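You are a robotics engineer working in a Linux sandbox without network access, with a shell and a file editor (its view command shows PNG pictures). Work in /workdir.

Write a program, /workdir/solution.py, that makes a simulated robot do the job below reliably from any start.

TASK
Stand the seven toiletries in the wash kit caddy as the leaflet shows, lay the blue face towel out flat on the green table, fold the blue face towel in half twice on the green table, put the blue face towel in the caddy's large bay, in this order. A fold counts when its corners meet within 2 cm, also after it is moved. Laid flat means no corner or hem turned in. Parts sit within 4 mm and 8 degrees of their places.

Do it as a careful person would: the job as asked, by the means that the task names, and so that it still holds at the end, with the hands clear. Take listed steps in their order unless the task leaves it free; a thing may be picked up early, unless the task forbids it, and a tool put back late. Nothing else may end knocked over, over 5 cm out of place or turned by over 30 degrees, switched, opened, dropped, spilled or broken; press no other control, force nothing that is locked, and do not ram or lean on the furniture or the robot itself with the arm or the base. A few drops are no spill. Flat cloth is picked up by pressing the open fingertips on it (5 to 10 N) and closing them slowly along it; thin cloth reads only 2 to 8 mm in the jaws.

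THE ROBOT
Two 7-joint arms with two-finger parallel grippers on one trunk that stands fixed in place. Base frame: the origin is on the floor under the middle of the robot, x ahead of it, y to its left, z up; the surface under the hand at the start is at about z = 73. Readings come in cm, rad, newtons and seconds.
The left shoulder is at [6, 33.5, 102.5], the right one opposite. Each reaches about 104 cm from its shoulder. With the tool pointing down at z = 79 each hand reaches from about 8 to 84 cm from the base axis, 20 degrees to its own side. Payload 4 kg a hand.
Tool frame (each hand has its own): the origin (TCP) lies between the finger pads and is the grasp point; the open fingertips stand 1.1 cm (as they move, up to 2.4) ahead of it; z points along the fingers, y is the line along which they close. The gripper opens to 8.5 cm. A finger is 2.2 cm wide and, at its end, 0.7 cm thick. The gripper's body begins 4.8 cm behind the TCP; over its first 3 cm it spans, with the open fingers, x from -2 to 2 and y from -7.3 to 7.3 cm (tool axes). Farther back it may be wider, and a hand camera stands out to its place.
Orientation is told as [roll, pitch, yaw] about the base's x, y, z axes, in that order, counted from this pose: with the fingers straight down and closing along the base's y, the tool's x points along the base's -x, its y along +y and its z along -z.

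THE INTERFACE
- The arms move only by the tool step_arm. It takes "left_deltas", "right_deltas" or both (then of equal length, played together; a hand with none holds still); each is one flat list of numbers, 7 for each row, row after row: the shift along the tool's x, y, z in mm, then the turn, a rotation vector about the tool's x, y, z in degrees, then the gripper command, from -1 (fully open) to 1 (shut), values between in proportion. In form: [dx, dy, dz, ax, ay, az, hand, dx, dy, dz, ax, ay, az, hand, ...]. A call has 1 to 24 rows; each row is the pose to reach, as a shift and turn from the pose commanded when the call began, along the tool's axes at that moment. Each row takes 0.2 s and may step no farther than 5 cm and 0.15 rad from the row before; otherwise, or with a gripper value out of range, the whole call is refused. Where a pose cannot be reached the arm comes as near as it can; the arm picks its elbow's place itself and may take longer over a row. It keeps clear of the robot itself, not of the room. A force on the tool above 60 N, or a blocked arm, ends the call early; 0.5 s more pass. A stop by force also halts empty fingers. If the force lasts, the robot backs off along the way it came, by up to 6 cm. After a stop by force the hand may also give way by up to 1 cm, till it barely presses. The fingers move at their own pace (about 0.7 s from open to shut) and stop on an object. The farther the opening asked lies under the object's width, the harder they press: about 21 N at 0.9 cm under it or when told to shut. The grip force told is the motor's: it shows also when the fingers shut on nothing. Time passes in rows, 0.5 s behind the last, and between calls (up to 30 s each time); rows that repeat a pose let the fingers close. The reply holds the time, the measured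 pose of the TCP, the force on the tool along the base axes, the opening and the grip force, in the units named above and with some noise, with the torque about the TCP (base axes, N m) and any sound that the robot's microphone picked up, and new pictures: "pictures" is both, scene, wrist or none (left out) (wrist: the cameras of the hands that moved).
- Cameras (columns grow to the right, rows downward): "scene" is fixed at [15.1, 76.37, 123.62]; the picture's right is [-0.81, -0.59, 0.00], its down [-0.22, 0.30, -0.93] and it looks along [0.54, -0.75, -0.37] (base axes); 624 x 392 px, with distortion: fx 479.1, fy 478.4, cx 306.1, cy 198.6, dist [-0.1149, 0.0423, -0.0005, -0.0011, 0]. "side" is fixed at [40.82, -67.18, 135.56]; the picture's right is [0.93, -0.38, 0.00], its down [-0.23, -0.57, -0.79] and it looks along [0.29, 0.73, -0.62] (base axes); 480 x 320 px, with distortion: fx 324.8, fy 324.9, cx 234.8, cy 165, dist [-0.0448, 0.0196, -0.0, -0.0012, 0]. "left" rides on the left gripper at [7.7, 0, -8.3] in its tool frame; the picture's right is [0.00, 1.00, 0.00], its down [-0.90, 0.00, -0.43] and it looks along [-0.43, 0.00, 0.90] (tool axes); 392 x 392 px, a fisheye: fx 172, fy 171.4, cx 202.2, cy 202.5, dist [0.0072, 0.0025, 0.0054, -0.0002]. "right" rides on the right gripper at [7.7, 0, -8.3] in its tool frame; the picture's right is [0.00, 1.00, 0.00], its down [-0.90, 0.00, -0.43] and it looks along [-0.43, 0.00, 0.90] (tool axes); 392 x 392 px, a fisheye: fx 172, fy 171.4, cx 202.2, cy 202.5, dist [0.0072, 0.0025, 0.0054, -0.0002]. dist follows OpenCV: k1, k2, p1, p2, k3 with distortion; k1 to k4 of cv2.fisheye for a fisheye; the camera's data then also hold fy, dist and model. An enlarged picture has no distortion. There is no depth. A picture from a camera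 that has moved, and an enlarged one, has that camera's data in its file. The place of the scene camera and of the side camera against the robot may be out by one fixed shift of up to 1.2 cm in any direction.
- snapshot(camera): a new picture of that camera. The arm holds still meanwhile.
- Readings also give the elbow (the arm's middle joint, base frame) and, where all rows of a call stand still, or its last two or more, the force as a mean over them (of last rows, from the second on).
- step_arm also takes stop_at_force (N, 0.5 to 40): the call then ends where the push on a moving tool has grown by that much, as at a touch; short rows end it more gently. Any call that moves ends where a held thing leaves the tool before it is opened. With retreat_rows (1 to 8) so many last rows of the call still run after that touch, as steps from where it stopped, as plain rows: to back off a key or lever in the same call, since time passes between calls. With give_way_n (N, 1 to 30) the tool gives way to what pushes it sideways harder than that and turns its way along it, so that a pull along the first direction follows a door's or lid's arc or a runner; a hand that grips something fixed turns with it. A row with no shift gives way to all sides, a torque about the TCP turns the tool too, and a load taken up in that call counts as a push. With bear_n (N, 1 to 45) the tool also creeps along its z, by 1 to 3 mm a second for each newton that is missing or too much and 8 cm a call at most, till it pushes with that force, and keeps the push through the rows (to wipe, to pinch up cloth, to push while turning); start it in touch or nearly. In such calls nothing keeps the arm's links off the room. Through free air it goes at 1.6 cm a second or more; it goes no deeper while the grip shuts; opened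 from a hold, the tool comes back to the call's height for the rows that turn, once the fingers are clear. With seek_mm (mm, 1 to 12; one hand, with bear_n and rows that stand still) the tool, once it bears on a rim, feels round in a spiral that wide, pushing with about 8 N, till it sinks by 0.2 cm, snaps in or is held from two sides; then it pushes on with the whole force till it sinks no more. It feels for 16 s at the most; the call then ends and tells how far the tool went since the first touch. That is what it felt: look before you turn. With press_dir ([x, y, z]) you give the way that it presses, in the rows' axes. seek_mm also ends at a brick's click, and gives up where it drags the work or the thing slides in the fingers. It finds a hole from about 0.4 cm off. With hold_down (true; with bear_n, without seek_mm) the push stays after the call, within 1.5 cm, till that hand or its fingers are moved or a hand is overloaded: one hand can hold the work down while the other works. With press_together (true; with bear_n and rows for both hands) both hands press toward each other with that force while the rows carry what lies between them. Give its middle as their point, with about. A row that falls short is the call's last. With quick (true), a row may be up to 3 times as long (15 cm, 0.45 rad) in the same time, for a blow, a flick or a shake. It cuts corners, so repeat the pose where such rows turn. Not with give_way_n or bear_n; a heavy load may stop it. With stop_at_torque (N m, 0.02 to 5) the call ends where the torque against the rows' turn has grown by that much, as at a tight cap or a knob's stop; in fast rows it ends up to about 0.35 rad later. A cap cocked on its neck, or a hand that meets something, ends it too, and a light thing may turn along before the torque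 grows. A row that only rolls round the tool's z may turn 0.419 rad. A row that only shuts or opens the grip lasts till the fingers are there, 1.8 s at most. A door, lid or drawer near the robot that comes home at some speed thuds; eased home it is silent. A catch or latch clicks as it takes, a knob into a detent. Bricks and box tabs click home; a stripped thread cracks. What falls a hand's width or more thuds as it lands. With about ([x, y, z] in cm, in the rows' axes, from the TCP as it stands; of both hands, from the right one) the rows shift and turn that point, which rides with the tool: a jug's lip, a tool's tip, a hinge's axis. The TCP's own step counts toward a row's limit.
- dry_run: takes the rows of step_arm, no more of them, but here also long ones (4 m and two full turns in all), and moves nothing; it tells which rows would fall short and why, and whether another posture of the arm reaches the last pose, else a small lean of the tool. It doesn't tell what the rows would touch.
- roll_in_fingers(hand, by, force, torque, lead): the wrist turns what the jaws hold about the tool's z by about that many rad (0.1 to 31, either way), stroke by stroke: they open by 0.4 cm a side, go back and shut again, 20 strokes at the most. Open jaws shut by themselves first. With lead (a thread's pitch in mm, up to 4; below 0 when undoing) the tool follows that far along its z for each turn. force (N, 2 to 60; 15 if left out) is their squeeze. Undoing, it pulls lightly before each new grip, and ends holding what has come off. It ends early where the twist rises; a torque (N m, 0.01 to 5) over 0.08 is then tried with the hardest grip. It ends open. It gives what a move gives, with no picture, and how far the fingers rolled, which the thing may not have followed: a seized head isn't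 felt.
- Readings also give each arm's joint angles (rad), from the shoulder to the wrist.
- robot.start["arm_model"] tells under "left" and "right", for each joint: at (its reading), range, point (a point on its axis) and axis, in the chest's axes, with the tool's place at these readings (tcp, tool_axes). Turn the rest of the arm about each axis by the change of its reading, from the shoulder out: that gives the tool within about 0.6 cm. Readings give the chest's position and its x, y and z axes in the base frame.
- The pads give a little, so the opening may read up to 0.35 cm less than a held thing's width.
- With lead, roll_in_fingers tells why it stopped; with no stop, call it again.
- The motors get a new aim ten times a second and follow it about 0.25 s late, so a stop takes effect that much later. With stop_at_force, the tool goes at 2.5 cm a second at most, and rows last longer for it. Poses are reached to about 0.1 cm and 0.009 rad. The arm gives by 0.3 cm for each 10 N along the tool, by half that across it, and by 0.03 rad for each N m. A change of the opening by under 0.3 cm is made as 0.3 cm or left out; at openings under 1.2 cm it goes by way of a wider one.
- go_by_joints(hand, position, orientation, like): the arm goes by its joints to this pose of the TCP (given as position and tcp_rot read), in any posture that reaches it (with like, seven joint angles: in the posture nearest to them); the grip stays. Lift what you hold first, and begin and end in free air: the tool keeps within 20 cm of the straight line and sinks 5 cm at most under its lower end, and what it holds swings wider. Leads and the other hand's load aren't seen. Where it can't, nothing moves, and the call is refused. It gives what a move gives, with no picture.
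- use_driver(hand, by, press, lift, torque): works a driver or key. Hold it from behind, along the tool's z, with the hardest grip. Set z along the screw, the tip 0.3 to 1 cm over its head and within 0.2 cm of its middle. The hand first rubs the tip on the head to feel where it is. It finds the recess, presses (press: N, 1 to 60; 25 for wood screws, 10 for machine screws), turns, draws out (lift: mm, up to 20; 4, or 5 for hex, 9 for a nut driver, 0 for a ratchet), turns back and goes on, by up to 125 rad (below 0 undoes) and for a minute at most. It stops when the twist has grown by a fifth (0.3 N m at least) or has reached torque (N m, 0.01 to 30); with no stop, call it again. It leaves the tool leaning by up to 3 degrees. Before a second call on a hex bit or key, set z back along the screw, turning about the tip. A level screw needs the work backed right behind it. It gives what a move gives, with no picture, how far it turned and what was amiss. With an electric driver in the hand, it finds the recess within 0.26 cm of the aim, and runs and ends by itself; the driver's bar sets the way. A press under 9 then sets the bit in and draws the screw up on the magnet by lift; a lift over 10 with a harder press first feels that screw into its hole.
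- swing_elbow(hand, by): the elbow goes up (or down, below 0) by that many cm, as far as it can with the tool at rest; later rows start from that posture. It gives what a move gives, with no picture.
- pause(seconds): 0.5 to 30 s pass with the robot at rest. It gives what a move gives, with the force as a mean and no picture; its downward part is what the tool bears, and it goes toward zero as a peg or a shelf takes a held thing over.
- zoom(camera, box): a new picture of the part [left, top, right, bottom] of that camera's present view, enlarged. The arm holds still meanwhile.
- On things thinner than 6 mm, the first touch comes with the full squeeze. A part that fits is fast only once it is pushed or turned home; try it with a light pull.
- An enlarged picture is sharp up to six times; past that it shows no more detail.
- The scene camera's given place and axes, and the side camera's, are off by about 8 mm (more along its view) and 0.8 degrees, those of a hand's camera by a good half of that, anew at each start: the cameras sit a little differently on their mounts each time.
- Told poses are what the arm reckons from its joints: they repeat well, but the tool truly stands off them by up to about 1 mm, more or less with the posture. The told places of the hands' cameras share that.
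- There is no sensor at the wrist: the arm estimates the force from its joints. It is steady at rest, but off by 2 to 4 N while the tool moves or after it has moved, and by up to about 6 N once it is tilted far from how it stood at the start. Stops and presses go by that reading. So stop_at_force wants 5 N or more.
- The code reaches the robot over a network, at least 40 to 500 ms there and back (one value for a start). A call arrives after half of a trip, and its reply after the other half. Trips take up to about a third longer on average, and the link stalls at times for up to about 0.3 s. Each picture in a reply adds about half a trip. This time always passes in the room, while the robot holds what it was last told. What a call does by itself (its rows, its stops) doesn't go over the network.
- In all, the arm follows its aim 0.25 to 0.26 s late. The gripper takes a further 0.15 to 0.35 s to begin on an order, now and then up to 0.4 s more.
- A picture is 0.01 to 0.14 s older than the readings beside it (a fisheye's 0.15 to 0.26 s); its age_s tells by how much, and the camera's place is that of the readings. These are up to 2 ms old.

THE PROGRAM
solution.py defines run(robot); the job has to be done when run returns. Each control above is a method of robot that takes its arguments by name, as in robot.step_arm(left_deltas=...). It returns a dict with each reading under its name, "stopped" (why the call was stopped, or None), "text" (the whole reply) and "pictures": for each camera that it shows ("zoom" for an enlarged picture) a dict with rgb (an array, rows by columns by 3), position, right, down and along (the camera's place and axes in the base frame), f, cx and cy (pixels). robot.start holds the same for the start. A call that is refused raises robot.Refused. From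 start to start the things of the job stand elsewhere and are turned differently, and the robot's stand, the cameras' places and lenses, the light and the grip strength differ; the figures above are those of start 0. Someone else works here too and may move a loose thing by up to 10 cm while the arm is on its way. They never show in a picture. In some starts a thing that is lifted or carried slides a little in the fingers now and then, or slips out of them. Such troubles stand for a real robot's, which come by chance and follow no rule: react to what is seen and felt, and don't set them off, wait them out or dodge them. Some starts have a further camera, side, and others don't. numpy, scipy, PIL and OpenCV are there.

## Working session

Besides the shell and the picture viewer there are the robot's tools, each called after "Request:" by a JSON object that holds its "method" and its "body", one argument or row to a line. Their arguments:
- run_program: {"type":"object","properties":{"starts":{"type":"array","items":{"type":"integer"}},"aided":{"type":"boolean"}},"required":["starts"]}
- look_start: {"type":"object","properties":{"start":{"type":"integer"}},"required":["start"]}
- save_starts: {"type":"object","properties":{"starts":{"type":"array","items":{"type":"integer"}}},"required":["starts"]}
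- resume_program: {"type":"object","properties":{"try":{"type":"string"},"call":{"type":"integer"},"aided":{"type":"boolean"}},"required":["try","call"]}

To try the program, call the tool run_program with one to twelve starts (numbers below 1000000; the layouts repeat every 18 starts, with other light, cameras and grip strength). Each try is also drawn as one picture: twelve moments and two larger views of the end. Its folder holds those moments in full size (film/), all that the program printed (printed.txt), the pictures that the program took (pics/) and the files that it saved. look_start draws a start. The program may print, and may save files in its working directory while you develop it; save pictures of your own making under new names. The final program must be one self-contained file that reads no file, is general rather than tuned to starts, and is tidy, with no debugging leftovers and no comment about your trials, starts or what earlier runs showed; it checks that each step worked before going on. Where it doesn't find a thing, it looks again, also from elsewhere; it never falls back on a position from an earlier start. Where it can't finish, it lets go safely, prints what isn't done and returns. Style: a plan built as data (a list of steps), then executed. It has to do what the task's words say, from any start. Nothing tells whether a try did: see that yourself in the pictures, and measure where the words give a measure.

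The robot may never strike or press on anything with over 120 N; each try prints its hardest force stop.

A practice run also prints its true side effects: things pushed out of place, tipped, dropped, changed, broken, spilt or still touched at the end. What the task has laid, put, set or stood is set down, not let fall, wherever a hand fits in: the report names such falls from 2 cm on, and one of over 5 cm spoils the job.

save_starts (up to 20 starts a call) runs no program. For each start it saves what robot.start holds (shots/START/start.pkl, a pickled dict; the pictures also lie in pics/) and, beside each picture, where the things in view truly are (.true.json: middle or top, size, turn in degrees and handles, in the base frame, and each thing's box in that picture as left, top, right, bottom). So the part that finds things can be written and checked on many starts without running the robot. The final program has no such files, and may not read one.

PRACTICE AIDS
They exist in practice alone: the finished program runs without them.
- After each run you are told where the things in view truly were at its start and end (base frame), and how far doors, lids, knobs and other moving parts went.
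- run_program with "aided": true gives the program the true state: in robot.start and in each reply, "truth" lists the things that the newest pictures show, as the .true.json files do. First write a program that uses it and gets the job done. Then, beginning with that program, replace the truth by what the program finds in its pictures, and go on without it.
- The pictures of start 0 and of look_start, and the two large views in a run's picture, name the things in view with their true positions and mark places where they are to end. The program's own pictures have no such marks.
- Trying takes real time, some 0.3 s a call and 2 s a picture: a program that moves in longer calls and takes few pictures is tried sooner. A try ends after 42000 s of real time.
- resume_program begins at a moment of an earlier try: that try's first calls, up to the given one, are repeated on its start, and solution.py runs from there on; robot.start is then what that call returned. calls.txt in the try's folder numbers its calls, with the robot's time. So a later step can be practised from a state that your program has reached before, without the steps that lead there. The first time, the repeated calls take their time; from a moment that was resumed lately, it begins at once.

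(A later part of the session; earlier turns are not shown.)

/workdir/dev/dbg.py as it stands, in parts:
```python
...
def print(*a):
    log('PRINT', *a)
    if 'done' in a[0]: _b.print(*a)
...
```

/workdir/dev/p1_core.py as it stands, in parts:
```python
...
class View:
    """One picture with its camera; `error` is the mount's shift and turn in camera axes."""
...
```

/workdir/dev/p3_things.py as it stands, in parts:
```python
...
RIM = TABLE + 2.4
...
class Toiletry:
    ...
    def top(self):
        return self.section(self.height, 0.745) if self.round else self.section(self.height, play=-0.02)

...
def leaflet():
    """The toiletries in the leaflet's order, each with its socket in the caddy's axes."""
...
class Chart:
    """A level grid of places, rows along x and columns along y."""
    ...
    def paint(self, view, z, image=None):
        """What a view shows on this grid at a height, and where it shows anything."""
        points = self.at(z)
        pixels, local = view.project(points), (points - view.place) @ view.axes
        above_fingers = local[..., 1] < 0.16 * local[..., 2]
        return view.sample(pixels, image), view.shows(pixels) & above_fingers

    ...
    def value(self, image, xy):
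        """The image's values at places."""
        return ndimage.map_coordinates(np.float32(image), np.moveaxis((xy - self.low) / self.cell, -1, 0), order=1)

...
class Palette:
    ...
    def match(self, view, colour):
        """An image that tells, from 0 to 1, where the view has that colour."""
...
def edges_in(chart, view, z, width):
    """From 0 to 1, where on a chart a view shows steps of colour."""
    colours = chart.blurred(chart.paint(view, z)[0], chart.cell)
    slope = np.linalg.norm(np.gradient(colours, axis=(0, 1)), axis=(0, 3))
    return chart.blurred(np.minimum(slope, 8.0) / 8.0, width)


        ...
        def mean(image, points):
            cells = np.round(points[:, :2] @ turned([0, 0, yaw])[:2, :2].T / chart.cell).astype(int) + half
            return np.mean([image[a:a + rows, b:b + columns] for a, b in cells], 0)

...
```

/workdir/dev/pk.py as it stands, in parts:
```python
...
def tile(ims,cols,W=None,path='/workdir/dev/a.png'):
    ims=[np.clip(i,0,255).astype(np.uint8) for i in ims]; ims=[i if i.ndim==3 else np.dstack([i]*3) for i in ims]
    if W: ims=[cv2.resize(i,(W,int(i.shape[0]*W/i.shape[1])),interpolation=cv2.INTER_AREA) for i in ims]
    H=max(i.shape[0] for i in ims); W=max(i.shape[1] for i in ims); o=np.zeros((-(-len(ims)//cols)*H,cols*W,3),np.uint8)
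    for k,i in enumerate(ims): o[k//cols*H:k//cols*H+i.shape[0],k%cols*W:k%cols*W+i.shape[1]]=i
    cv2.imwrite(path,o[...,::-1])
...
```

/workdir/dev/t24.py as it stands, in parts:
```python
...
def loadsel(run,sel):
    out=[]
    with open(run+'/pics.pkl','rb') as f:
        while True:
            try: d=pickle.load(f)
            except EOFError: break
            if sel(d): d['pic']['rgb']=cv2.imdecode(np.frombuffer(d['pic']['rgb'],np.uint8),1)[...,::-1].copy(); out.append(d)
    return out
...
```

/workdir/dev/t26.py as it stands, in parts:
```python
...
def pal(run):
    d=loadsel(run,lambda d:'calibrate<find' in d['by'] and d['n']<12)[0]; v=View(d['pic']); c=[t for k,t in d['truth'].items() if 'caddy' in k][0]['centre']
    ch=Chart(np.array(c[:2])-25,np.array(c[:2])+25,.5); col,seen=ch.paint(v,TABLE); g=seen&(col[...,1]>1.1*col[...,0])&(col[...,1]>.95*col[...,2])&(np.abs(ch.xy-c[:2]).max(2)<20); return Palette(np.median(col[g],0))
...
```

```bash
cd /workdir && ls runs | grep 015; cat dev/dbg.py | head -120; cat dev/e9.py
```

```text
015_start234
015_start235
015_start236
015_start237
015_start238
015_start239
015_start240
015_start241
015_start242
015_start243
015_start244
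015_start245


# ================= development wrapper =================
import builtins as _b, pickle as _pk, time as _tm, traceback as _tb, sys as _sys, os as _os
np.set_printoptions(precision=2, suppress=True, linewidth=220)
_LOG = open('log.txt', 'w'); TRUTH = {}; _PICS = []; _T0 = _tm.time(); _ST = {'t': 0, 'n': 0}
def log(*a): _b.print(*a, file=_LOG, flush=True)
def _stack():
    return '<'.join(f.name for f in _tb.extract_stack()[::-1] if f.filename.endswith('solution.py') and f.name not in ('<genexpr>','look','view_from','stand_in_caddy','_stack','call','play','follow','move','run','_run','_wrapped','<lambda>'))[:60]
class _Proxy:
    def __init__(s, r):
        s._r = r; s.Refused = r.Refused; s.start = dict(r.start); s._note(r.start, 'start')
        if 'arm_model' not in s.start: log('no arm model in start')
    def _note(s, r, name):
        for t in r.get('truth') or []: TRUTH[t['name']] = t
        if 't' in r: _ST['t'] = r['t']
        if 'left_position' in r: _ST['read'] = {k: v for k, v in r.items() if k.startswith(('left_', 'right_'))}
        for c, p in (r.get('pictures') or {}).items():
            q = dict(p); q['rgb'] = cv2.imencode('.png', p['rgb'][..., ::-1])[1].tobytes()
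            with open('pics.pkl', 'ab') as f: _pk.dump(dict(n=_ST['n'], t=_ST['t'], cam=_ST.get('cam', c) if c == 'zoom' else c, kind=c, by=_stack(), pic=q, truth=dict(TRUTH), read=_ST.get('read'), err={k: v.copy() for k, v in _ST.get('err', {}).items()}), f)
    def __getattr__(s, name):
        def call(**k):
            _ST['n'] += 1; _ST['cam'] = k.get('camera')
            try: r = getattr(s._r, name)(**k)
            except s._r.Refused as e:
                _ST['n'] -= 1; log(f'  REFUSED {name} {_stack()}: {e}'); raise
            s._note(r, name); o = ''
            hs = [h for h in HANDS if h + '_deltas' in k or k.get('hand') == h]
            for h in hs:
                if h + '_position' in r: o += f" {h[0].upper()}{np.array(r[h+'_position'])}{np.degrees(r[h+'_tcp_rot']).round().astype(int)} F{np.round(r[h+'_contact_force']).astype(int)} w{r[h+'_grip_width']} g{r[h+'_grip_force']:.0f} q{np.round(r[h+'_joint angles'],1)}"
            if name != 'pause': log(f"#{_ST['n']} {_ST['t']:.0f}s {name[:4]} {_stack()}{o}" + (f" STOP {r['stopped'][:90]}" if r.get('stopped') else '') + ''.join(f' SOUND {v}' for kk, v in r.items() if 'sound' in kk or 'heard' in kk))
            return r
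        return call
_init = Body.__init__
def _binit(s, r): _init(s, r); _ST['err'] = s.camera_error
Body.__init__ = _binit
def print(*a):
    log('PRINT', *a)
    if 'done' in a[0]: _b.print(*a)
_run = run
def run(robot):
    try: _run(_Proxy(robot))
    except Exception: log(_tb.format_exc()); _b.print("X")
    log('wall', round(_tm.time() - _T0), 'sim', _ST['t'], 'cpu', round(_tm.process_time()))
import re as _re
_m = _re.search(r'start(\d+)', _os.getcwd() + ' '.join(_sys.argv)); _K = int(_m[1]) if _m else _os.getpid()
log('cwd', _os.getcwd(), _K)
def V(name, default):
    v = globals().get('VARIANTS', {}).get(name)
    if v is None: return default
    x = v[0][(_K // v[1]) % len(v[0])]; log('VARIANT', name, x); return x
def _C():
    t = TRUTH.get('blue face towel'); return None if t is None else np.array(t['own_corners'])
def towel_log(job, tag=None):
    if tag == 'hang':
        job.body.robot.snapshot(camera='scene')
    c = _C()
    if c is None: return
    t = TRUTH['blue face towel']
    log('TOWEL', tag or '', _stack().split('<')[1 if tag else 2][:11], 'c2', c[2], 'd0', c[0]-c[2], 'd1', c[1]-c[2], 'd3', c[3]-c[2], 'top', t['top_z'], 'open', t['lies_open'], 'quad', (np.array(t['corners'])-c[2])[:,:2].ravel(), 'hands', *(np.array(_ST['read'][h+'_position'])-c[2] for h in HANDS), '|')
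    if not tag: log('SEEN', (job.towel.corners - c[2, :2]).ravel(), 'sides', job.towel.sides, 'area', round(job.towel.area))
    if tag == 'bay': log('BAYPOS', job.caddy.own(c).ravel() - np.tile(BAY_MIDDLE, 4))
def true_ends(ends):
    c = _C()
    if c is None: return ends
    e = {h: np.linalg.norm(c[:, :2] - p, axis=1) for h, p in ends.items()}
    log('ENDS', {h: (int(v.argmin()), round(float(v.min()), 2)) for h, v in e.items()})
    if globals().get('FALLBACK') and (max(v.min() for v in e.values()) > 1.5 or (e['left'].argmin() - e['right'].argmin()) % 2 == 0):
        log('FALLBACK'); return {'right': c[2, :2], 'left': c[3, :2]}
    return ends
def corner_log(i, found, old):
    c = _C()
    if c is not None: log('CORNER', i, 'moved', found - old, 'err', found - c[i, :2], found - c[3 - i, :2])
def lying_log(thing):
    t = TRUTH.get(thing.name)
    if t: log('LYING', thing.name, 'err', thing.middle() - t['centre'], 'at', np.array(t['centre']), 'yaw', round(np.degrees(angle_of(thing.axes[:, 2]))), {k: v for k, v in t.items() if k in ('yaw', 'tilt')})
if 'drop_now' not in globals():
    def drop_now(hold): pass

_DROPS=None
def drop_now(hold):
    global _DROPS
    job=hold.job; body,arm=job.body,job.right
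    if _DROPS is None:
        rng=np.random.default_rng(_K); _DROPS={job.toiletries[i].name:(w,rng.uniform(-1,1,3)) for i,w in zip(rng.choice(7,2,replace=False),rng.choice(['wall','bay','edge','deck'],2))}
    if hold.thing.name not in _DROPS or 'carry<insert' not in _stack(): return
    where,r=_DROPS.pop(hold.thing.name); log('INJECT',hold.thing.name,where)
    spot={'wall':(4.8+4*r[0],np.sign(r[1])*(9.6+3*r[2])),'bay':(4.8+4*r[0],4*r[1]),'edge':(-1+r[0],5*r[1])}.get(where)
    if spot: hold.carry(np.r_[job.caddy.at(spot)[:2],arm.pose[2:]]); body.follow({'right':raised(arm.pose,-1.5)})
    else: body.follow({'right':shifted(arm.pose,[1.5*r[0],1.5*r[1],0])})
    body.follow({'right':shifted(arm.pose,[0,0,0,*lean_toward(heading(r[2]*np.pi),0.45 if spot else 0.1)])})
    body.grip(['right'],hold.width+1.5,3); body.follow({'right':raised(arm.pose,6.0)}); body.grip(['right'],hold.width-.6,3)
```

```bash
cd /workdir && for s in 241; do grep -E "(INJECT|PRINT|LYING|low |across|lay |stowed|way round|fit_fallen|colour peak|fit_standing|colours|peaks)" runs/015_start$s/log.txt | cut -c1-190 | awk '/INJECT/{f=1} f' | head -90; done
```

```text
INJECT cologne bottle bay
PRINT stand the cologne bottle in the caddy: the cologne bottle slipped out of the fingers
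colour peak [ 60.48 -23.6 ] 0.487407386302948
fit_fallen cologne bottle [ 60.48 -23.59  76.52] [-0.03  0.01  1.  ] 0.522
fit_standing cologne bottle [ 60.55 -23.62  -0.  ] 0.97
colours 1.0 0.49
fit_standing cologne bottle [ 60.51 -23.6    0.  ] 1.0
colours 1.0 0.57
#151 265s step rise<go<look_down_on<is_stowed<attempt<execute R[ 46.31 -20.01  90.7 ][ 0  0 90] F[-1  0  0] w3.48 g0 q[ 0.1  0.4 -0.3  1.8  0.1  0.9 -2. ]
#152 266s step go<look_down_on<is_stowed<attempt<execute R[ 46.5  -12.26  90.73][ 0  0 90] F[ 0 -1  0] w3.48 g0 q[ 0.3  0.5 -0.3  1.7  0.2  1.  -2.2]
#154 268s zoom look_down_on<is_stowed<attempt<execute
fit_standing cologne bottle [ 46.35 -19.84  -0.  ] 1.0
colours 1.0 0.58
stowed cologne bottle True
fit_standing mouthwash bottle [ 27.87 -31.31   0.  ] 1.0
colours 1.0 0.29
fit_standing mouthwash bottle [ 27.89 -31.34   0.  ] 0.81
colours 1.0 0.3
INJECT mouthwash bottle wall
PRINT stand the mouthwash bottle in the caddy: the mouthwash bottle slipped out of the fingers
colour peak [ 60.03 -27.97] 0.5529133081436157
colour peak [ 60.28 -24.47] 0.5056467652320862
fit_fallen mouthwash bottle [ 60.24 -26.57  74.96] [ 0.04  0.98 -0.17] 0.38
LYING mouthwash bottle err [ 0.08 -0.03 -0.2 ] at [ 60.2 -25.6  75. ] yaw 88 {'yaw': 178.0, 'tilt': 91}
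low 1.1267376803144395 [ 60.35 -23.76  76.1   -0.94   0.04  -4.75] [ 60.27 -25.73  79.2   -0.6    0.02  -1.61]
across 2.5391528470679887 [ 60.28 -25.63  75.52   0.     0.    -1.61]
lay (np.float64(1.4933646331104702), array([ 58.11, -23.67,  76.01,   0.17,   0.01,  -1.55]))
colour peak [ 58.05 -22.29] 0.5094305276870728
fit_fallen mouthwash bottle [ 58.14 -24.37  74.98] [-0.01  0.99  0.11] 0.617
LYING mouthwash bottle err [ 0.02 -0.13  0.05] at [ 58.1 -23.3  75. ] yaw 91 {'yaw': -179.0, 'tilt': 91}
low 1.9111280045564016 [ 58.1  -21.53  76.1   -0.96  -0.01  -4.7 ] [ 58.12 -23.53  79.2   -0.61  -0.01  -1.56]
colour peak [ 58.61 -23.31] 0.28327473998069763
fit_fallen mouthwash bottle [ 58.21 -22.49  76.29] [-0.05 -0.49  0.87] 1.325
peaks mouthwash bottle [44.27  7.19  0.04 50.27  3.94  0.04 40.52  4.19  0.03]
peaks lotion bottle [ 35.27 -37.06   0.24  31.52 -19.56   0.03  34.52 -32.06   0.01]
peaks soap box [ 34.02 -28.81   0.3   35.52 -33.06   0.02  68.27 -30.81   0.  ]
peaks toothpaste box [ 33.52 -18.81   0.65  35.02 -23.06   0.08  33.77 -14.31   0.06]
peaks talc box [ 33.02   6.94   0.78  31.77  22.44   0.35  24.52 -36.56   0.19]
colour peak [ 58.52 -23.31] 0.3122221529483795
fit_fallen mouthwash bottle [ 58.16 -23.52  76.02] [-0.03 -0.05  1.  ] 1.11
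peaks mouthwash bottle [51.02  5.19  0.01 42.27  0.19  0.   36.77 -0.06  0.  ]
peaks lotion bottle [ 35.52 -37.31   0.18  32.27 -21.56   0.02  34.52 -30.56   0.01]
peaks soap box [ 34.77 -28.56   0.4   35.02 -24.06   0.01  33.27 -32.81   0.  ]
peaks toothpaste box [ 33.77 -18.56   0.6   37.52 -21.06   0.03  40.77 -42.81   0.02]
peaks talc box [ 33.02   7.19   0.72  32.52  23.19   0.34  54.02 -48.06   0.22]
peaks mouthwash bottle [50.52  5.44  0.03 48.02  9.19  0.02 41.52  1.19  0.02]
peaks lotion bottle [ 35.52 -37.56   0.25  31.52 -45.31   0.01  37.77 -41.56   0.  ]
peaks soap box [ 34.02 -29.56   0.73  34.52 -34.06   0.07  34.02 -25.06   0.05]
peaks toothpaste box [ 33.77 -20.06   0.37  33.77 -15.56   0.12  38.27 -47.06   0.1 ]
peaks talc box [ 33.27   6.44   0.37  31.77  20.19   0.28  24.02 -53.56   0.22]
colour peak [ 58.52 -23.31] 0.31760868430137634
fit_fallen mouthwash bottle [ 58.16 -23.49  76.01] [-0.03 -0.04  1.  ] 1.098
PRINT stand the mouthwash bottle in the caddy: the mouthwash bottle was not found
colour peak [ 58.52 -23.31] 0.3164847493171692
fit_fallen mouthwash bottle [ 58.18 -23.51  76.  ] [-0.04 -0.04  1.  ] 1.103
peaks mouthwash bottle [44.27  6.94  0.02 40.52  4.19  0.02 48.02  9.44  0.01]
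peaks lotion bottle [ 35.27 -37.31   0.23  34.27 -32.06   0.01  32.52 -43.81   0.01]
peaks soap box [ 34.02 -28.81   0.39  35.52 -33.06   0.02  68.27 -30.81   0.  ]
peaks toothpaste box [ 33.52 -18.81   0.65  35.02 -23.06   0.08  33.77 -14.31   0.06]
peaks talc box [ 33.27   6.69   0.77  31.77  22.44   0.35  23.77 -33.06   0.21]
colour peak [ 58.52 -23.31] 0.3209902346134186
fit_fallen mouthwash bottle [ 58.18 -23.51  76.  ] [-0.04 -0.04  1.  ] 1.074
peaks mouthwash bottle [41.27  4.94  0.04 45.27  8.44  0.03 51.02  5.19  0.02]
peaks lotion bottle [ 35.52 -37.31   0.19  31.77 -21.31   0.01  34.52 -30.56   0.01]
peaks soap box [ 34.27 -28.81   0.35  35.02 -24.31   0.02   7.27 -56.06   0.  ]
peaks toothpaste box [ 34.02 -18.56   0.51  40.77 -42.81   0.02  37.27 -21.81   0.02]
peaks talc box [ 33.02   7.19   0.75  32.52  23.19   0.35  54.02 -48.06   0.22]
peaks mouthwash bottle [50.52  5.44  0.02 41.52  1.19  0.01 48.02  9.19  0.01]
peaks lotion bottle [ 35.52 -37.56   0.26  31.77 -45.31   0.01  37.77 -41.56   0.  ]
peaks soap box [ 34.02 -29.31   0.72  34.52 -33.81   0.1   34.02 -24.81   0.04]
peaks toothpaste box [ 33.77 -20.06   0.37  33.77 -15.56   0.12  38.52 -47.06   0.09]
peaks talc box [ 33.27   6.44   0.38  31.77  20.44   0.28  24.02 -28.81   0.17]
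colour peak [ 58.52 -23.31] 0.32089874148368835
fit_fallen mouthwash bottle [ 58.12 -23.51  76.01] [-0.02 -0.04  1.  ] 1.081
PRINT stand the mouthwash bottle in the caddy: the mouthwash bottle was not found
colour peak [ 58.52 -23.31] 0.3114076852798462
fit_fallen mouthwash bottle [ 58.14 -23.5   76.01] [-0.02 -0.04  1.  ] 1.121
peaks mouthwash bottle [44.27  7.19  0.03 40.52  4.19  0.03 50.27  4.19  0.02]
peaks lotion bottle [ 35.27 -37.06   0.25  31.52 -19.56   0.02  34.27 -32.06   0.01]
peaks soap box [ 33.77 -28.81   0.3   35.27 -33.06   0.03  68.27 -30.81   0.01]
peaks toothpaste box [ 33.52 -18.81   0.65  35.02 -23.06   0.07  33.77 -14.31   0.06]
peaks talc box [ 33.02   6.94   0.78  31.77  22.44   0.35  24.52 -37.06   0.2 ]
colour peak [ 58.52 -23.31] 0.2953813076019287
fit_fallen mouthwash bottle [ 58.17 -23.55  76.04] [-0.03 -0.06  1.  ] 1.123
peaks mouthwash bottle [41.02  5.19  0.01 51.02  5.19  0.01 45.02  7.94  0.  ]
peaks lotion bottle [ 35.77 -37.31   0.19  31.77 -21.31   0.02  27.27 -21.31   0.  ]
peaks soap box [ 34.77 -28.81   0.41  35.02 -24.31   0.02   7.27 -56.06   0.  ]
peaks toothpaste box [ 33.77 -18.56   0.6   37.52 -21.06   0.03  40.77 -42.56   0.03]
peaks talc box [ 33.02   7.19   0.73  32.52  23.19   0.34  54.02 -48.06   0.22]
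peaks mouthwash bottle [50.27  5.19  0.04 48.02  9.19  0.04 48.27 13.69  0.02]
```

```bash
cd /workdir && cat dev/t16.py dev/t24.py dev/t26.py dev/pk.py dev/off.py | cut -c1-260; for s in 239 245 243 242 244; do echo == $s; grep -E "(INJECT|PRINT|LYING|low |across|lay |stowed|way round|fit_fallen|colour peak|fit_standing|colours|STOP)" runs/015_start$s/log.txt | cut -c1-170 | awk '/INJECT/{f=1} f' | head -42; done
```

```text
from off import *
import sys
ims=[]
D=load(sys.argv[1])
for d in D:
    if d['kind']=='zoom' and d['cam']=='right': ims.append((d['n'],d['by'][:12],d['pic']['rgb']))
if len(sys.argv)<3: print(' '.join(f'{n}:{b}' for n,b,_ in ims))
sel=[i for i in ims if i[0] in map(int,sys.argv[2:])]
if sel: tile([label(cv2.resize(i[2],(380,int(380*i[2].shape[0]/i[2].shape[1])),interpolation=cv2.INTER_AREA),i[0]) for i in sel],min(4,len(sel)))
from off import *
import sys,types
def loadsel(run,sel):
    out=[]
    with open(run+'/pics.pkl','rb') as f:
        while True:
            try: d=pickle.load(f)
            except EOFError: break
            if sel(d): d['pic']['rgb']=cv2.imdecode(np.frombuffer(d['pic']['rgb'],np.uint8),1)[...,::-1].copy(); out.append(d)
    return out
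def arm_of(d):
    r=d['read']; axes=Rotation.from_euler('xyz',r['right_tcp_rot']).as_matrix()@DOWN
    return types.SimpleNamespace(axes=axes,pose=pose_of(r['right_position'],axes,0),opening=r['right_grip_width'])
if __name__=='__main__':
  for run in sorted(glob.glob('/workdir/runs/'+sys.argv[1])):
    hold=None
    for d in loadsel(run,lambda d:'picture<' in d['by']):
        arm=arm_of(d); view=View(d['pic'],d['err']['right'])
        if 'study' in d['by'] or 'pick' in d['by']:
            t=min((t for t in d['truth'].values() if t['name'].endswith(('box','bottle'))),key=lambda t:np.linalg.norm(t['centre'][:2]-arm.pose[:2]))
            thing=[x for x in leaflet() if x.name==t['name']][0]; hold=None
            if thing.round or arm.opening>thing.size[0]-.4 and len(sys.argv)<3: continue
            c=np.array(t['centre']); yaw=angle_of(arm.axes[:,0])+(0 if arm.opening<thing.size[0]-.4 else np.pi/2)
            thing.stand(c[:2],yaw,c[2]-thing.height/2); thing.foot=fit_gripped(thing,view)
            hold=Hold(types.SimpleNamespace(right=arm),thing,arm.opening); t0=(c-arm.pose[:3])@arm.axes; print(); print(run[-12:],thing.name[:4],arm.opening,end=' ')
        if hold is None: continue
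        hold.arm=arm; hold.carry_along(); s=hold.slide_of_edges(view); t=d['truth'][thing.name]
        print('|',s[:2],LOGGED[-1][-1],'true',((t['centre']-arm.pose[:3])@arm.axes-t0)[[0,2]],end=' ')
from t24 import *
ims=[]
def pal(run):
    d=loadsel(run,lambda d:'calibrate<find' in d['by'] and d['n']<12)[0]; v=View(d['pic']); c=[t for k,t in d['truth'].items() if 'caddy' in k][0]['centre']
    ch=Chart(np.array(c[:2])-25,np.array(c[:2])+25,.5); col,seen=ch.paint(v,TABLE); g=seen&(col[...,1]>1.1*col[...,0])&(col[...,1]>.95*col[...,2])&(np.abs(ch.xy-c[:2]).max(2)<20); return Palette(np.median(col[g],0))
def others(d,nm):
    o=[]
    for t in leaflet():
        T=d['truth'].get(t.name)
        if T and t.name!=nm and T['tilt']<10: t.stand(T['centre'][:2],np.radians(T['yaw'])+np.pi/2*0,T['centre'][2]-t.height/2); o.append(t.hull())
    return o
if __name__=='__main__':
  for run,ns,nm in (('014_start227',(136,139,143),'mouthwash bottle'),('014_start224',(297,300,303),'soap box'),('014_start225',(227,234,237),'soap box'),('014_start225',(204,211,214),'soap box'),('014_start221',(130,140,143),'mouthwash bottle'),('014_start221
    run='/workdir/runs/'+run; D=loadsel(run,lambda d:d['kind']=='zoom' and d['n'] in ns); T=D[-1]['truth'][nm]
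    thing=[t for t in leaflet() if t.name==nm][0]; views=[View(d['pic'],d['err']['right']) for d in D]; P=pal(run); t0=time.time()
    ways=fit_fallen(thing,views,P,np.array(T['centre'][:2])+[1,-1])
    if ways is None: print('none',run,LOGGED[-1:]); continue
    thing.foot,thing.axes=ways[0]; rw=[sum(right_way_round(thing,v,w) for v in views) for w in ways]
    if not thing.round: thing.foot,thing.axes=ways[int(np.argmax(rw))]
    print(run[-3:],nm[:5],'err',thing.middle()-T['centre'],'tilt',round(np.degrees(np.arccos(thing.axes[2,2]))),T['tilt'],'cost',LOGGED[-1][-1],np.array(rw),thing.axes[2,:2],round(time.time()-t0,1))
    im=views[-1].rgb.copy()
    for p in views[-1].project(thing.skin()@thing.axes.T+thing.foot): cv2.circle(im,tuple(int(round(x)) for x in p),1,(255,255,0),-1)
    ims.append(cv2.resize(im,(380,380)))
  tile(ims,4)
import pickle,glob,cv2,numpy as np
np.set_printoptions(precision=2,suppress=True,linewidth=200)
def load(run):
    out=[]
    with open(glob.glob(f'/workdir/runs/{run}')[0]+'/pics.pkl','rb') as f:
        while True:
            try: d=pickle.load(f)
            except EOFError: break
            d['pic']['rgb']=cv2.imdecode(np.frombuffer(d['pic']['rgb'],np.uint8),1)[...,::-1].copy(); out.append(d)
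    return out
def tile(ims,cols,W=None,path='/workdir/dev/a.png'):
    ims=[np.clip(i,0,255).astype(np.uint8) for i in ims]; ims=[i if i.ndim==3 else np.dstack([i]*3) for i in ims]
    if W: ims=[cv2.resize(i,(W,int(i.shape[0]*W/i.shape[1])),interpolation=cv2.INTER_AREA) for i in ims]
    H=max(i.shape[0] for i in ims); W=max(i.shape[1] for i in ims); o=np.zeros((-(-len(ims)//cols)*H,cols*W,3),np.uint8)
    for k,i in enumerate(ims): o[k//cols*H:k//cols*H+i.shape[0],k%cols*W:k%cols*W+i.shape[1]]=i
    cv2.imwrite(path,o[...,::-1])
def label(im,t):
    im=np.ascontiguousarray(np.clip(im,0,255).astype(np.uint8)); cv2.putText(im,str(t),(3,14),0,.5,(255,255,0),1); return im
from pk import *
import pickle,time,glob,os
src=''.join(open('/workdir/dev/'+f).read() for f in sorted(os.listdir('/workdir/dev')) if f[0]=='p' and f[1].isdigit())
exec(src)
LOGGED=[]
def log(*a): LOGGED.append(a)
== 239
INJECT shampoo bottle wall
PRINT stand the shampoo bottle in the caddy: the shampoo bottle slipped out of the fingers
colour peak [ 62.84 -15.03] 0.7109188437461853
colour peak [ 62.59 -15.03] 0.6964765787124634
fit_fallen shampoo bottle [ 62.62 -13.77  75.54] [-0.01  0.94 -0.34] 0.416
LYING shampoo bottle err [ 0.02  0.02 -0.18] at [ 62.6 -12.9  75.4] yaw 91 {'yaw': -2.0, 'tilt': 109}
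low 0.8290898165889429 [ 62.59 -10.63  76.1   -0.9   -0.01  -4.7 ] [ 62.61 -12.5   80.2   -0.57  -0.01  -1.56]
across 3.087752839172151 [ 62.62 -12.88  75.98   0.     0.    -1.56]
lay (np.float64(1.4981267072197348), array([ 63.14, -28.8 ,  75.6 ,   0.36,   0.01,  -1.54]))
#109 208s step lower<set_down<lay_in_bay<move_to_bay<set_upright<attempt<ex R[ 63.03 -28.77  76.01][  0  20 -89] F[ 0 -1  1] w2.72 g26 q[-0.4  1.  -0.5  1.3  0.1  0.9  1.
colour peak [ 62.96 -26.97] 0.5292320251464844
fit_fallen shampoo bottle [ 63.05 -29.57  74.71] [-0.03  0.99  0.11] 0.425
LYING shampoo bottle err [-0.07 -0.12  0.  ] at [ 63.1 -28.5  74.8] yaw 92 {'yaw': 1.0, 'tilt': 90}
low 1.7619495500350857 [ 62.96 -26.22  76.1   -0.96  -0.03  -4.69] [ 63.02 -28.22  80.2   -0.61  -0.02  -1.54]
colour peak [ 63.83 -28.48] 0.20622405409812927
fit_fallen shampoo bottle [ 63.2  -28.24  76.41] [-0.06 -0.05  1.  ] 1.121
colour peak [ 63.77 -28.49] 0.21168971061706543
fit_fallen shampoo bottle [ 63.06 -28.19  76.45] [-0.01 -0.05  1.  ] 1.13
colour peak [ 63.77 -28.49] 0.1918160319328308
fit_fallen shampoo bottle [ 63.11 -28.16  76.46] [-0.   -0.03  1.  ] 1.198
PRINT stand the shampoo bottle in the caddy: the shampoo bottle was not found
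colour peak [ 63.77 -28.49] 0.19814826548099518
fit_fallen shampoo bottle [ 63.11 -28.14  76.41] [-0.01 -0.04  1.  ] 1.185
colour peak [ 63.77 -28.49] 0.21722808480262756
fit_fallen shampoo bottle [ 63.1  -28.19  76.46] [-0.01 -0.04  1.  ] 1.136
colour peak [ 63.77 -28.49] 0.19073641300201416
fit_fallen shampoo bottle [ 63.13 -28.1   76.42] [-0.   -0.03  1.  ] 1.215
PRINT stand the shampoo bottle in the caddy: the shampoo bottle was not found
colour peak [ 63.77 -28.49] 0.18928378820419312
fit_fallen shampoo bottle [ 63.09 -28.14  76.46] [-0.   -0.03  1.  ] 1.2
colour peak [ 63.77 -28.49] 0.21273189783096313
fit_fallen shampoo bottle [ 63.05 -28.19  76.46] [-0.   -0.05  1.  ] 1.128
colour peak [ 63.77 -28.49] 0.19417235255241394
fit_fallen shampoo bottle [ 63.16 -28.11  76.37] [-0.03 -0.04  1.  ] 1.188
PRINT stand the shampoo bottle in the caddy: the shampoo bottle was not found
colour peak [ 63.77 -28.49] 0.20087799429893494
fit_fallen shampoo bottle [ 63.15 -28.18  76.46] [-0.03 -0.04  1.  ] 1.171
colour peak [ 63.77 -28.49] 0.20337601006031036
fit_fallen shampoo bottle [ 63.07 -28.2   76.48] [-0.01 -0.05  1.  ] 1.125
colour peak [ 63.77 -28.49] 0.19474197924137115
fit_fallen shampoo bottle [ 63.14 -28.16  76.47] [-0.02 -0.05  1.  ] 1.174
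PRINT stand the shampoo bottle in the caddy: the shampoo bottle was not found
== 245
INJECT mouthwash bottle bay
PRINT stand the mouthwash bottle in the caddy: the mouthwash bottle slipped out of the fingers
colour peak [ 65.44 -27.95] 0.3104504644870758
fit_fallen mouthwash bottle [ 65.02 -27.98  75.96] [-0.02 -0.05  1.  ] 1.022
colour peak [ 65.43 -27.78] 0.319793164730072
fit_fallen mouthwash bottle [ 64.97 -27.98  76.01] [-0.01 -0.05  1.  ] 1.066
colour peak [ 65.43 -27.78] 0.3242260217666626
fit_fallen mouthwash bottle [ 64.98 -27.98  75.96] [-0.01 -0.05  1.  ] 1.037
colour peak [ 65.43 -27.78] 0.30824410915374756
fit_fallen mouthwash bottle [ 64.97 -27.96  76.01] [-0.02 -0.04  1.  ] 1.074
PRINT stand the mouthwash bottle in the caddy: the mouthwash bottle was not found
colour peak [ 65.43 -27.78] 0.3104853630065918
fit_fallen mouthwash bottle [ 64.98 -27.97  76.  ] [-0.01 -0.03  1.  ] 1.052
colour peak [ 65.43 -27.78] 0.32548201084136963
fit_fallen mouthwash bottle [ 65.02 -27.97  76.01] [-0.03 -0.04  1.  ] 1.082
colour peak [ 65.43 -27.78] 0.3257201611995697
fit_fallen mouthwash bottle [ 65.   -27.94  75.99] [-0.02 -0.04  1.  ] 1.027
colour peak [ 65.43 -27.78] 0.3096522092819214
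fit_fallen mouthwash bottle [ 64.97 -28.01  76.01] [-0.01 -0.04  1.  ] 1.074
PRINT stand the mouthwash bottle in the caddy: the mouthwash bottle was not found
colour peak [ 65.43 -27.78] 0.30953818559646606
fit_fallen mouthwash bottle [ 65.02 -27.98  75.98] [-0.01 -0.03  1.  ] 1.067
colour peak [ 65.43 -27.78] 0.3215300738811493
fit_fallen mouthwash bottle [ 65.03 -27.98  76.02] [-0.02 -0.05  1.  ] 1.049
colour peak [ 65.43 -27.78] 0.32286766171455383
fit_fallen mouthwash bottle [ 65.01 -27.99  76.  ] [-0.03 -0.04  1.  ] 1.028
colour peak [ 65.43 -27.78] 0.3119431138038635
fit_fallen mouthwash bottle [ 65.01 -27.97  76.01] [-0.02 -0.04  1.  ] 1.056
PRINT stand the mouthwash bottle in the caddy: the mouthwash bottle was not found
colour peak [ 65.43 -27.78] 0.310101717710495
fit_fallen mouthwash bottle [ 65.   -27.96  76.  ] [-0.01 -0.03  1.  ] 1.062
colour peak [ 65.43 -27.78] 0.3199397921562195
fit_fallen mouthwash bottle [ 65.02 -27.99  76.03] [-0.03 -0.05  1.  ] 1.078
colour peak [ 65.43 -27.78] 0.32331591844558716
fit_fallen mouthwash bottle [ 64.96 -27.97  76.  ] [-0.03 -0.04  1.  ] 1.054
colour peak [ 65.43 -27.78] 0.31132033467292786
fit_fallen mouthwash bottle [ 65.01 -27.99  76.01] [-0.01 -0.04  1.  ] 1.076
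PRINT stand the mouthwash bottle in the caddy: the mouthwash bottle was not found
colour peak [ 65.43 -27.78] 0.30986136198043823
fit_fallen mouthwash bottle [ 64.96 -27.96  76.01] [-0.01 -0.03  1.  ] 1.062
colour peak [ 65.43 -27.78] 0.32225146889686584
fit_fallen mouthwash bottle [ 65.02 -27.99  76.  ] [-0.03 -0.04  1.  ] 1.038
== 243
INJECT lotion bottle deck
PRINT stand the lotion bottle in the caddy: the lotion bottle slipped out of the fingers
colour peak [ 52.71 -21.03] 0.2041691392660141
fit_fallen lotion bottle [ 52.63 -21.13  77.22] [ 0.08  0.1  -0.99] 0.838
fit_standing lotion bottle [ 52.21 -18.71   0.  ] 0.38
fit_standing lotion bottle [ 52.57 -21.06   0.  ] 0.44
LYING lotion bottle err [ 0.3   0.07 -3.12] at [ 52.4 -21.1  79.4] yaw 52 {'yaw': -122.0, 'tilt': 0}
low 0.0 [ 52.87 -20.82  76.1   -0.1    0.08  -5.37] [ 52.7  -21.03  79.4   -0.06   0.05  -2.23]
across 0.0 [ 52.7  -21.03  77.29   0.     0.    -2.23]
PRINT stand the lotion bottle in the caddy: there is no room to take the lotion bottle
colour peak [ 52.45 -20.78] 0.18187358975410461
fit_fallen lotion bottle [ 52.56 -21.01  77.34] [ 0.08  0.05 -1.  ] 0.779
fit_standing lotion bottle [ 52.22 -18.69   0.  ] 0.34
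fit_standing lotion bottle [ 52.58 -21.09   0.  ] 0.41
LYING lotion bottle err [ 0.24  0.14 -3.01] at [ 52.4 -21.1  79.4] yaw 31 {'yaw': -122.0, 'tilt': 0}
low 0.0 [ 52.79 -20.87  76.1   -0.04   0.08  -5.75] [ 52.64 -20.96  79.4   -0.03   0.05  -2.61]
across 0.0 [ 52.64 -20.96  77.37   0.     0.    -2.61]
PRINT stand the lotion bottle in the caddy: there is no room to take the lotion bottle
colour peak [ 52.64 -20.96] 0.1834290474653244
fit_fallen lotion bottle [ 52.62 -21.18  77.35] [ 0.08  0.06 -0.99] 0.785
fit_standing lotion bottle [ 52.25 -18.73   0.  ] 0.38
fit_standing lotion bottle [ 52.56 -21.05   0.  ] 0.47
colours 1.0 0.17
PRINT stand the lotion bottle in the caddy: there is no room to take the lotion bottle
colour peak [ 52.56 -20.8 ] 0.17736560106277466
fit_fallen lotion bottle [ 52.63 -21.18  77.37] [ 0.09  0.05 -0.99] 0.789
fit_standing lotion bottle [ 52.21 -18.71  -0.  ] 0.38
fit_standing lotion bottle [ 52.46 -21.25   0.  ] 0.41
LYING lotion bottle err [ 0.31 -0.03 -2.97] at [ 52.4 -21.1  79.4] yaw 31 {'yaw': -122.0, 'tilt': 0}
low 0.0 [ 52.9  -21.02  76.1   -0.05   0.09  -5.75] [ 52.71 -21.13  79.4   -0.03   0.06  -2.6 ]
across 0.0 [ 52.71 -21.13  77.42   0.     0.    -2.6 ]
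PRINT stand the lotion bottle in the caddy: there is no room to take the lotion bottle
colour peak [ 52.71 -21.13] 0.1904323548078537
fit_fallen lotion bottle [ 52.57 -21.02  77.23] [ 0.06  0.06 -1.  ] 0.759
fit_standing lotion bottle [ 52.21 -18.69  -0.  ] 0.41
fit_standing lotion bottle [ 52.47 -21.28   0.  ] 0.41
LYING lotion bottle err [ 0.23  0.14 -3.12] at [ 52.4 -21.1  79.4] yaw 46 {'yaw': -122.0, 'tilt': 0}
low 0.0 [ 52.75 -20.83  76.1   -0.06   0.06  -5.47] [ 52.63 -20.96  79.4   -0.04   0.04  -2.33]
across 0.0 [ 52.63 -20.96  77.26   0.     0.    -2.33]
PRINT stand the lotion bottle in the caddy: there is no room to take the lotion bottle
colour peak [ 52.63 -20.96] 0.17963767051696777
fit_fallen lotion bottle [ 52.61 -21.02  77.31] [ 0.08  0.04 -1.  ] 0.774
== 242
INJECT shampoo bottle deck
PRINT stand the shampoo bottle in the caddy: the shampoo bottle slipped out of the fingers
colour peak [ 56.16 -17.34] 0.5790828466415405
colour peak [ 56.16 -17.34] 0.5759817957878113
fit_fallen shampoo bottle [ 57.16 -17.97  76.26] [ 0.91 -0.24 -0.33] 0.273
LYING shampoo bottle err [0.13 0.01 0.04] at [ 57.9 -18.2  75.9] yaw -14 {'yaw': 60.0, 'tilt': 110}
low -8.037392804904059 [ 60.22 -18.76  76.1    0.23   0.88  -0.25] [ 58.4  -18.28  80.2    0.14   0.56  -3.39]
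across 0.0 [ 58.03 -18.19  76.7    0.     0.    -3.39]
colour peak [ 56.03 -17.19] 0.5642749071121216
fit_fallen shampoo bottle [ 57.29 -18.    76.09] [ 0.9  -0.31 -0.3 ] 0.261
LYING shampoo bottle err [ 0.04  0.   -0.1 ] at [ 58.1 -18.3  75.9] yaw -19 {'yaw': 75.0, 'tilt': 110}
low -7.507412436784463 [ 60.3  -19.05  76.1    0.3    0.86  -0.33] [ 58.5  -18.42  80.2    0.19   0.55  -3.48]
across 0.0 [ 58.14 -18.3   76.56   0.     0.    -3.48]
colour peak [ 55.64 -18.3 ] 0.5585063099861145
fit_fallen shampoo bottle [ 56.99 -19.03  76.28] [ 0.89 -0.3  -0.35] 0.225
LYING shampoo bottle err [ 0.13 -0.01  0.05] at [ 57.7 -19.3  75.9] yaw -19 {'yaw': 56.0, 'tilt': 111}
low -6.900310336663807 [ 59.96 -20.03  76.1    0.29   0.85  -0.32] [ 58.19 -19.43  80.2    0.18   0.54  -3.47]
across 0.0 [ 57.83 -19.31  76.71   0.     0.    -3.47]
colour peak [ 55.58 -19.56] 0.5603611469268799
fit_fallen shampoo bottle [ 56.73 -20.12  76.33] [ 0.89 -0.27 -0.37] 0.25
LYING shampoo bottle err [ 0.07  0.02 -0.02] at [ 57.5 -20.4  76. ] yaw -17 {'yaw': -12.0, 'tilt': 111}
low -6.710703224922492 [ 59.71 -21.02  76.1    0.26   0.85  -0.29] [ 57.93 -20.48  80.2    0.16   0.54  -3.43]
across 0.5431133578578446 [ 59.36 -20.91  76.     0.     0.    -3.43]
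lay (np.float64(1.3638718894067154), array([ 63.68, -29.91,  75.54,  -0.38,   0.03,  -4.79]))
#185 404s step lower<set_down<lay_in_bay<move_to_bay<set_upright<attempt<ex R[ 63.71 -29.95  76.02][ 0 22 85] F[1 1 2] w2.72 g21 q[ 0.4  1.   0.3  1.2  0.1  1.  -1.9] STO
colour peak [ 64.54 -25.76] 0.6250389814376831
fit_fallen shampoo bottle [ 64.2  -27.37  74.69] [-0.07 -0.99  0.12] 0.463
LYING shampoo bottle err [ 0.03 -0.01  0.  ] at [ 64.1 -28.3  74.8] yaw -94 {'yaw': -6.0, 'tilt': 91}
low 1.5376169548890952 [ 63.95 -30.7   76.1    0.96  -0.07  -1.64] [ 64.1  -28.71  80.2    0.61  -0.04  -4.79]
colour peak [ 64.41 -28.95] 0.21781954169273376
fit_fallen shampoo bottle [ 65.64 -28.78  76.56] [-0.54  0.01  0.84] 1.196
colour peak [ 64.54 -28.97] 0.2426280379295349
fit_fallen shampoo bottle [ 64.24 -28.69  76.49] [-0.01 -0.04  1.  ] 1.184
colour peak [ 64.79 -28.97] 0.22692546248435974
fit_fallen shampoo bottle [ 64.23 -28.64  76.33] [ 0.   -0.06  1.  ] 1.203
PRINT stand the shampoo bottle in the caddy: the shampoo bottle was not found
colour peak [ 64.54 -28.97] 0.23127083480358124
fit_fallen shampoo bottle [ 64.23 -28.64  76.49] [-0.   -0.03  1.  ] 1.21
colour peak [ 64.54 -28.97] 0.23431697487831116
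fit_fallen shampoo bottle [ 64.22 -28.65  76.5 ] [-0.01 -0.04  1.  ] 1.189
colour peak [ 64.54 -29.22] 0.23043392598628998
fit_fallen shampoo bottle [ 64.22 -28.66  76.4 ] [ 0.01 -0.06  1.  ] 1.189
== 244
INJECT shampoo bottle deck
PRINT stand the shampoo bottle in the caddy: the shampoo bottle slipped out of the fingers
colour peak [49.22 -2.71] 0.7791054248809814
colour peak [47.72  0.29] 0.6563464403152466
fit_fallen shampoo bottle [48.78 -1.4  74.47] [-0.45  0.89 -0.01] 0.343
LYING shampoo bottle err [-0.05 -0.05  0.  ] at [48.4 -0.5 74.4] yaw 117 {'yaw': 27.0, 'tilt': 91}
low 3.996789807344369 [47.26  1.59 76.1  -0.86 -0.44 -4.24] [48.17 -0.2  80.2  -0.54 -0.28 -1.1 ]
across 2.715768315740572 [48.35 -0.55 75.66  0.    0.   -1.1 ]
lay (np.float64(1.4949918074105704), array([ 60.26, -17.72,  76.03,   0.  ,   0.  ,  -1.04]))
colour peak [ 59.45 -16.54] 0.5846385955810547
fit_fallen shampoo bottle [ 60.63 -18.59  74.78] [-0.51  0.86  0.05] 0.341
LYING shampoo bottle err [-0.05  0.03  0.  ] at [ 60.2 -17.8  74.8] yaw 120 {'yaw': 30.0, 'tilt': 91}
low 1.601074742255572 [ 58.93 -15.7   76.1   -0.83  -0.49  -4.18] [ 59.94 -17.43  80.2   -0.53  -0.31  -1.04]
colour peak [ 60.47 -17.71] 0.20220541954040527
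fit_fallen shampoo bottle [ 59.99 -17.47  76.5 ] [-0.02 -0.04  1.  ] 1.201
colour peak [ 60.49 -17.68] 0.22699198126792908
fit_fallen shampoo bottle [ 59.99 -17.45  76.48] [-0.   -0.03  1.  ] 1.247
colour peak [ 60.49 -17.68] 0.2253572791814804
fit_fallen shampoo bottle [ 60.   -17.47  76.46] [-0.   -0.04  1.  ] 1.272
PRINT stand the shampoo bottle in the caddy: the shampoo bottle was not found
colour peak [ 60.49 -17.93] 0.2208797037601471
fit_fallen shampoo bottle [ 60.   -17.41  76.47] [ 0.01 -0.03  1.  ] 1.244
colour peak [ 60.49 -17.68] 0.22733527421951294
fit_fallen shampoo bottle [ 60.01 -17.44  76.47] [-0.   -0.03  1.  ] 1.198
colour peak [ 60.49 -17.93] 0.22156420350074768
fit_fallen shampoo bottle [ 59.97 -17.46  76.49] [-0.   -0.04  1.  ] 1.242
PRINT stand the shampoo bottle in the caddy: the shampoo bottle was not found
colour peak [ 60.49 -17.68] 0.2246079444885254
fit_fallen shampoo bottle [ 59.93 -17.56  76.51] [-0.01 -0.07  1.  ] 1.278
colour peak [ 60.49 -17.68] 0.22335821390151978
fit_fallen shampoo bottle [ 60.02 -17.43  76.46] [-0.   -0.04  1.  ] 1.24
colour peak [ 60.49 -17.93] 0.22352474927902222
fit_fallen shampoo bottle [ 59.99 -17.5   76.35] [-0.01 -0.06  1.  ] 1.261
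PRINT stand the shampoo bottle in the caddy: the shampoo bottle was not found
colour peak [ 60.49 -17.68] 0.22494471073150635
fit_fallen shampoo bottle [ 59.98 -17.43  76.44] [ 0.   -0.04  1.  ] 1.252
colour peak [ 60.49 -17.68] 0.22956767678260803
fit_fallen shampoo bottle [ 60.03 -17.42  76.43] [-0.   -0.04  1.  ] 1.243
colour peak [ 60.49 -17.93] 0.22239001095294952
fit_fallen shampoo bottle [ 59.97 -17.47  76.37] [-0.   -0.06  1.  ] 1.228
PRINT stand the shampoo bottle in the caddy: the shampoo bottle was not found
colour peak [ 60.49 -17.68] 0.2223168909549713
```

```bash
cd /workdir/dev && grep -n -A40 "INJECT lotion" ../runs/015_start243/log.txt | grep -E "zoom|fit_|colour" | cut -c1-120 | head -20
```

```text
190-#161 282s go_b swing<go<view_round<look_for_coloured<locate<attempt<execute R[ 52.19 -29.27  95.02][  0   0 -90] F[-
191-#162 283s step go<view_round<look_for_coloured<locate<attempt<execute R[ 52.13 -29.23  94.46][  0   0 -90] F[-2  0  
192-#164 285s zoom view_round<look_for_coloured<locate<attempt<execute
193-#165 286s step go<view_round<look_for_coloured<locate<attempt<execute R[ 52.13 -43.31  90.49][  0   0 -90] F[-1  1  
194-#167 288s zoom view_round<look_for_coloured<locate<attempt<execute
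195-#168 290s step go<view_round<look_for_coloured<locate<attempt<execute R[ 38.07 -29.23  90.55][  0   0 -90] F[0 0 1] 
196-#170 291s zoom view_round<look_for_coloured<locate<attempt<execute
197-#171 292s step rise<go<view_round<look_for_coloured<locate<attempt<execute R[ 38.2  -29.25  92.51][  0   0 -90] F[ 0
198-#172 294s step go<view_round<look_for_coloured<locate<attempt<execute R[ 52.2  -20.28  92.42][  0   0 -90] F[0 0 0] 
199-#174 295s zoom view_round<look_for_coloured<locate<attempt<execute
200-colour peak [ 52.71 -21.03] 0.2041691392660141
201-fit_fallen lotion bottle [ 52.63 -21.13  77.22] [ 0.08  0.1  -0.99] 0.838
202-#175 298s step go<look_down_on<stands_near<look_for_coloured<locate<attempt R[ 52.63 -28.75  91.96][  0   0 -90] F[-
203-#177 299s zoom look_down_on<stands_near<look_for_coloured<locate<attempt<ex
204-fit_standing lotion bottle [ 52.21 -18.71   0.  ] 0.38
205-#178 301s step go<look_down_on<stands_near<look_for_coloured<locate<attempt R[ 52.71 -28.77  90.43][  0   0 -90] F[-
206-#180 302s zoom look_down_on<stands_near<look_for_coloured<locate<attempt<ex
207-fit_standing lotion bottle [ 52.57 -21.06   0.  ] 0.44
213-#182 304s step go<view_round<look_for_coloured<locate<attempt<execute R[ 52.66 -28.76  94.5 ][  0   0 -90] F[-1  0  
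214-#184 305s zoom view_round<look_for_coloured<locate<attempt<execute
```

```bash
cd /workdir/dev && python3 t16.py 015_start243 164 167 177 180
```

```text
(no output)
```

View /workdir/dev/a.png

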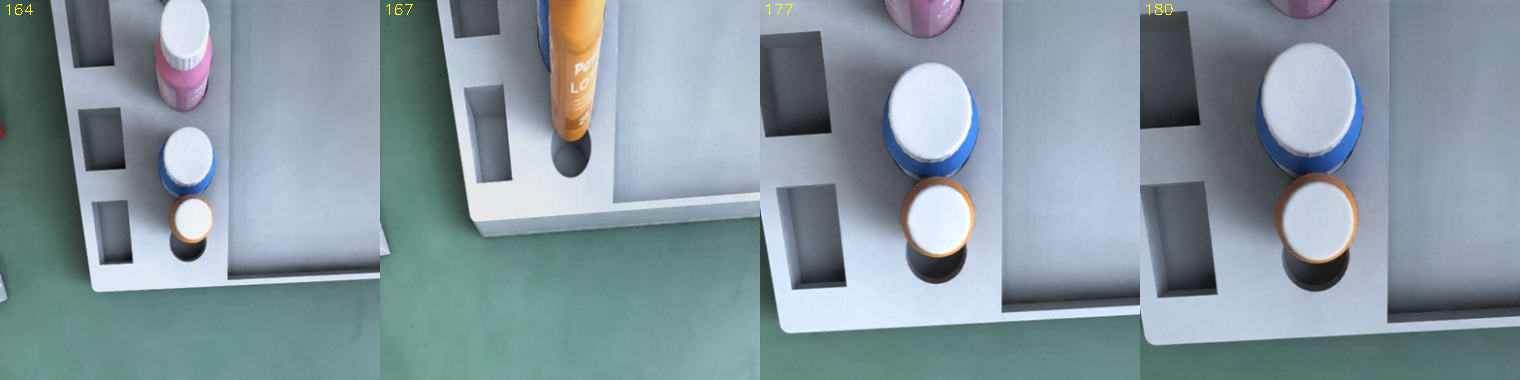

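```bash
cd /workdir/dev && cat > t27.py <<'EOF'
from t26 import *
run='/workdir/runs/015_start243'; P=pal(run)
d=loadsel(run,lambda d:d['n']==177 and d['kind']=='zoom')[0]; view=View(d['pic'],d['err']['right']); thing=leaflet()[3]; z=RIM
xy=np.array([52.63,-21.13]); search=2.5
chart = Chart(np.array(xy) - search - 4, np.array(xy) + search + 4, 0.06)
edges, rim = edges_in(chart, view, z + thing.height, 0.08), thing.top()[:, 0]
lid = chart.paint(view, z + thing.height, P.match(view, thing.top_colour))[0]
print(d['truth']['lotion bottle'])
for p in ([52.45,-21.1],[52.55,-21.1],[52.21,-18.71]):
    f=lambda im,s:chart.value(im,rim[:,:2]*s+p).mean()
    print(p,f(edges,1),f(lid,.8),f(edges,.8),f(lid,1.25))
tile([edges*255,lid*255,chart.paint(view,z+8)[0]],3,400)
EOF
python3 t27.py
```

```text
{'name': 'lotion bottle', 'centre': [52.4, -21.1, 79.4], 'size': [2.4, 2.4, 8.0], 'yaw': -122.0, 'tilt': 0, 'foot_top_z': [75.4, 83.4]}
[52.45, -21.1] 0.98719656 1.0 0.6577759 0.38687155
[52.55, -21.1] 0.9801264 0.99998367 0.6472757 0.35600233
[52.21, -18.71] 0.6217497 1.0 0.3178866 0.42040482
```

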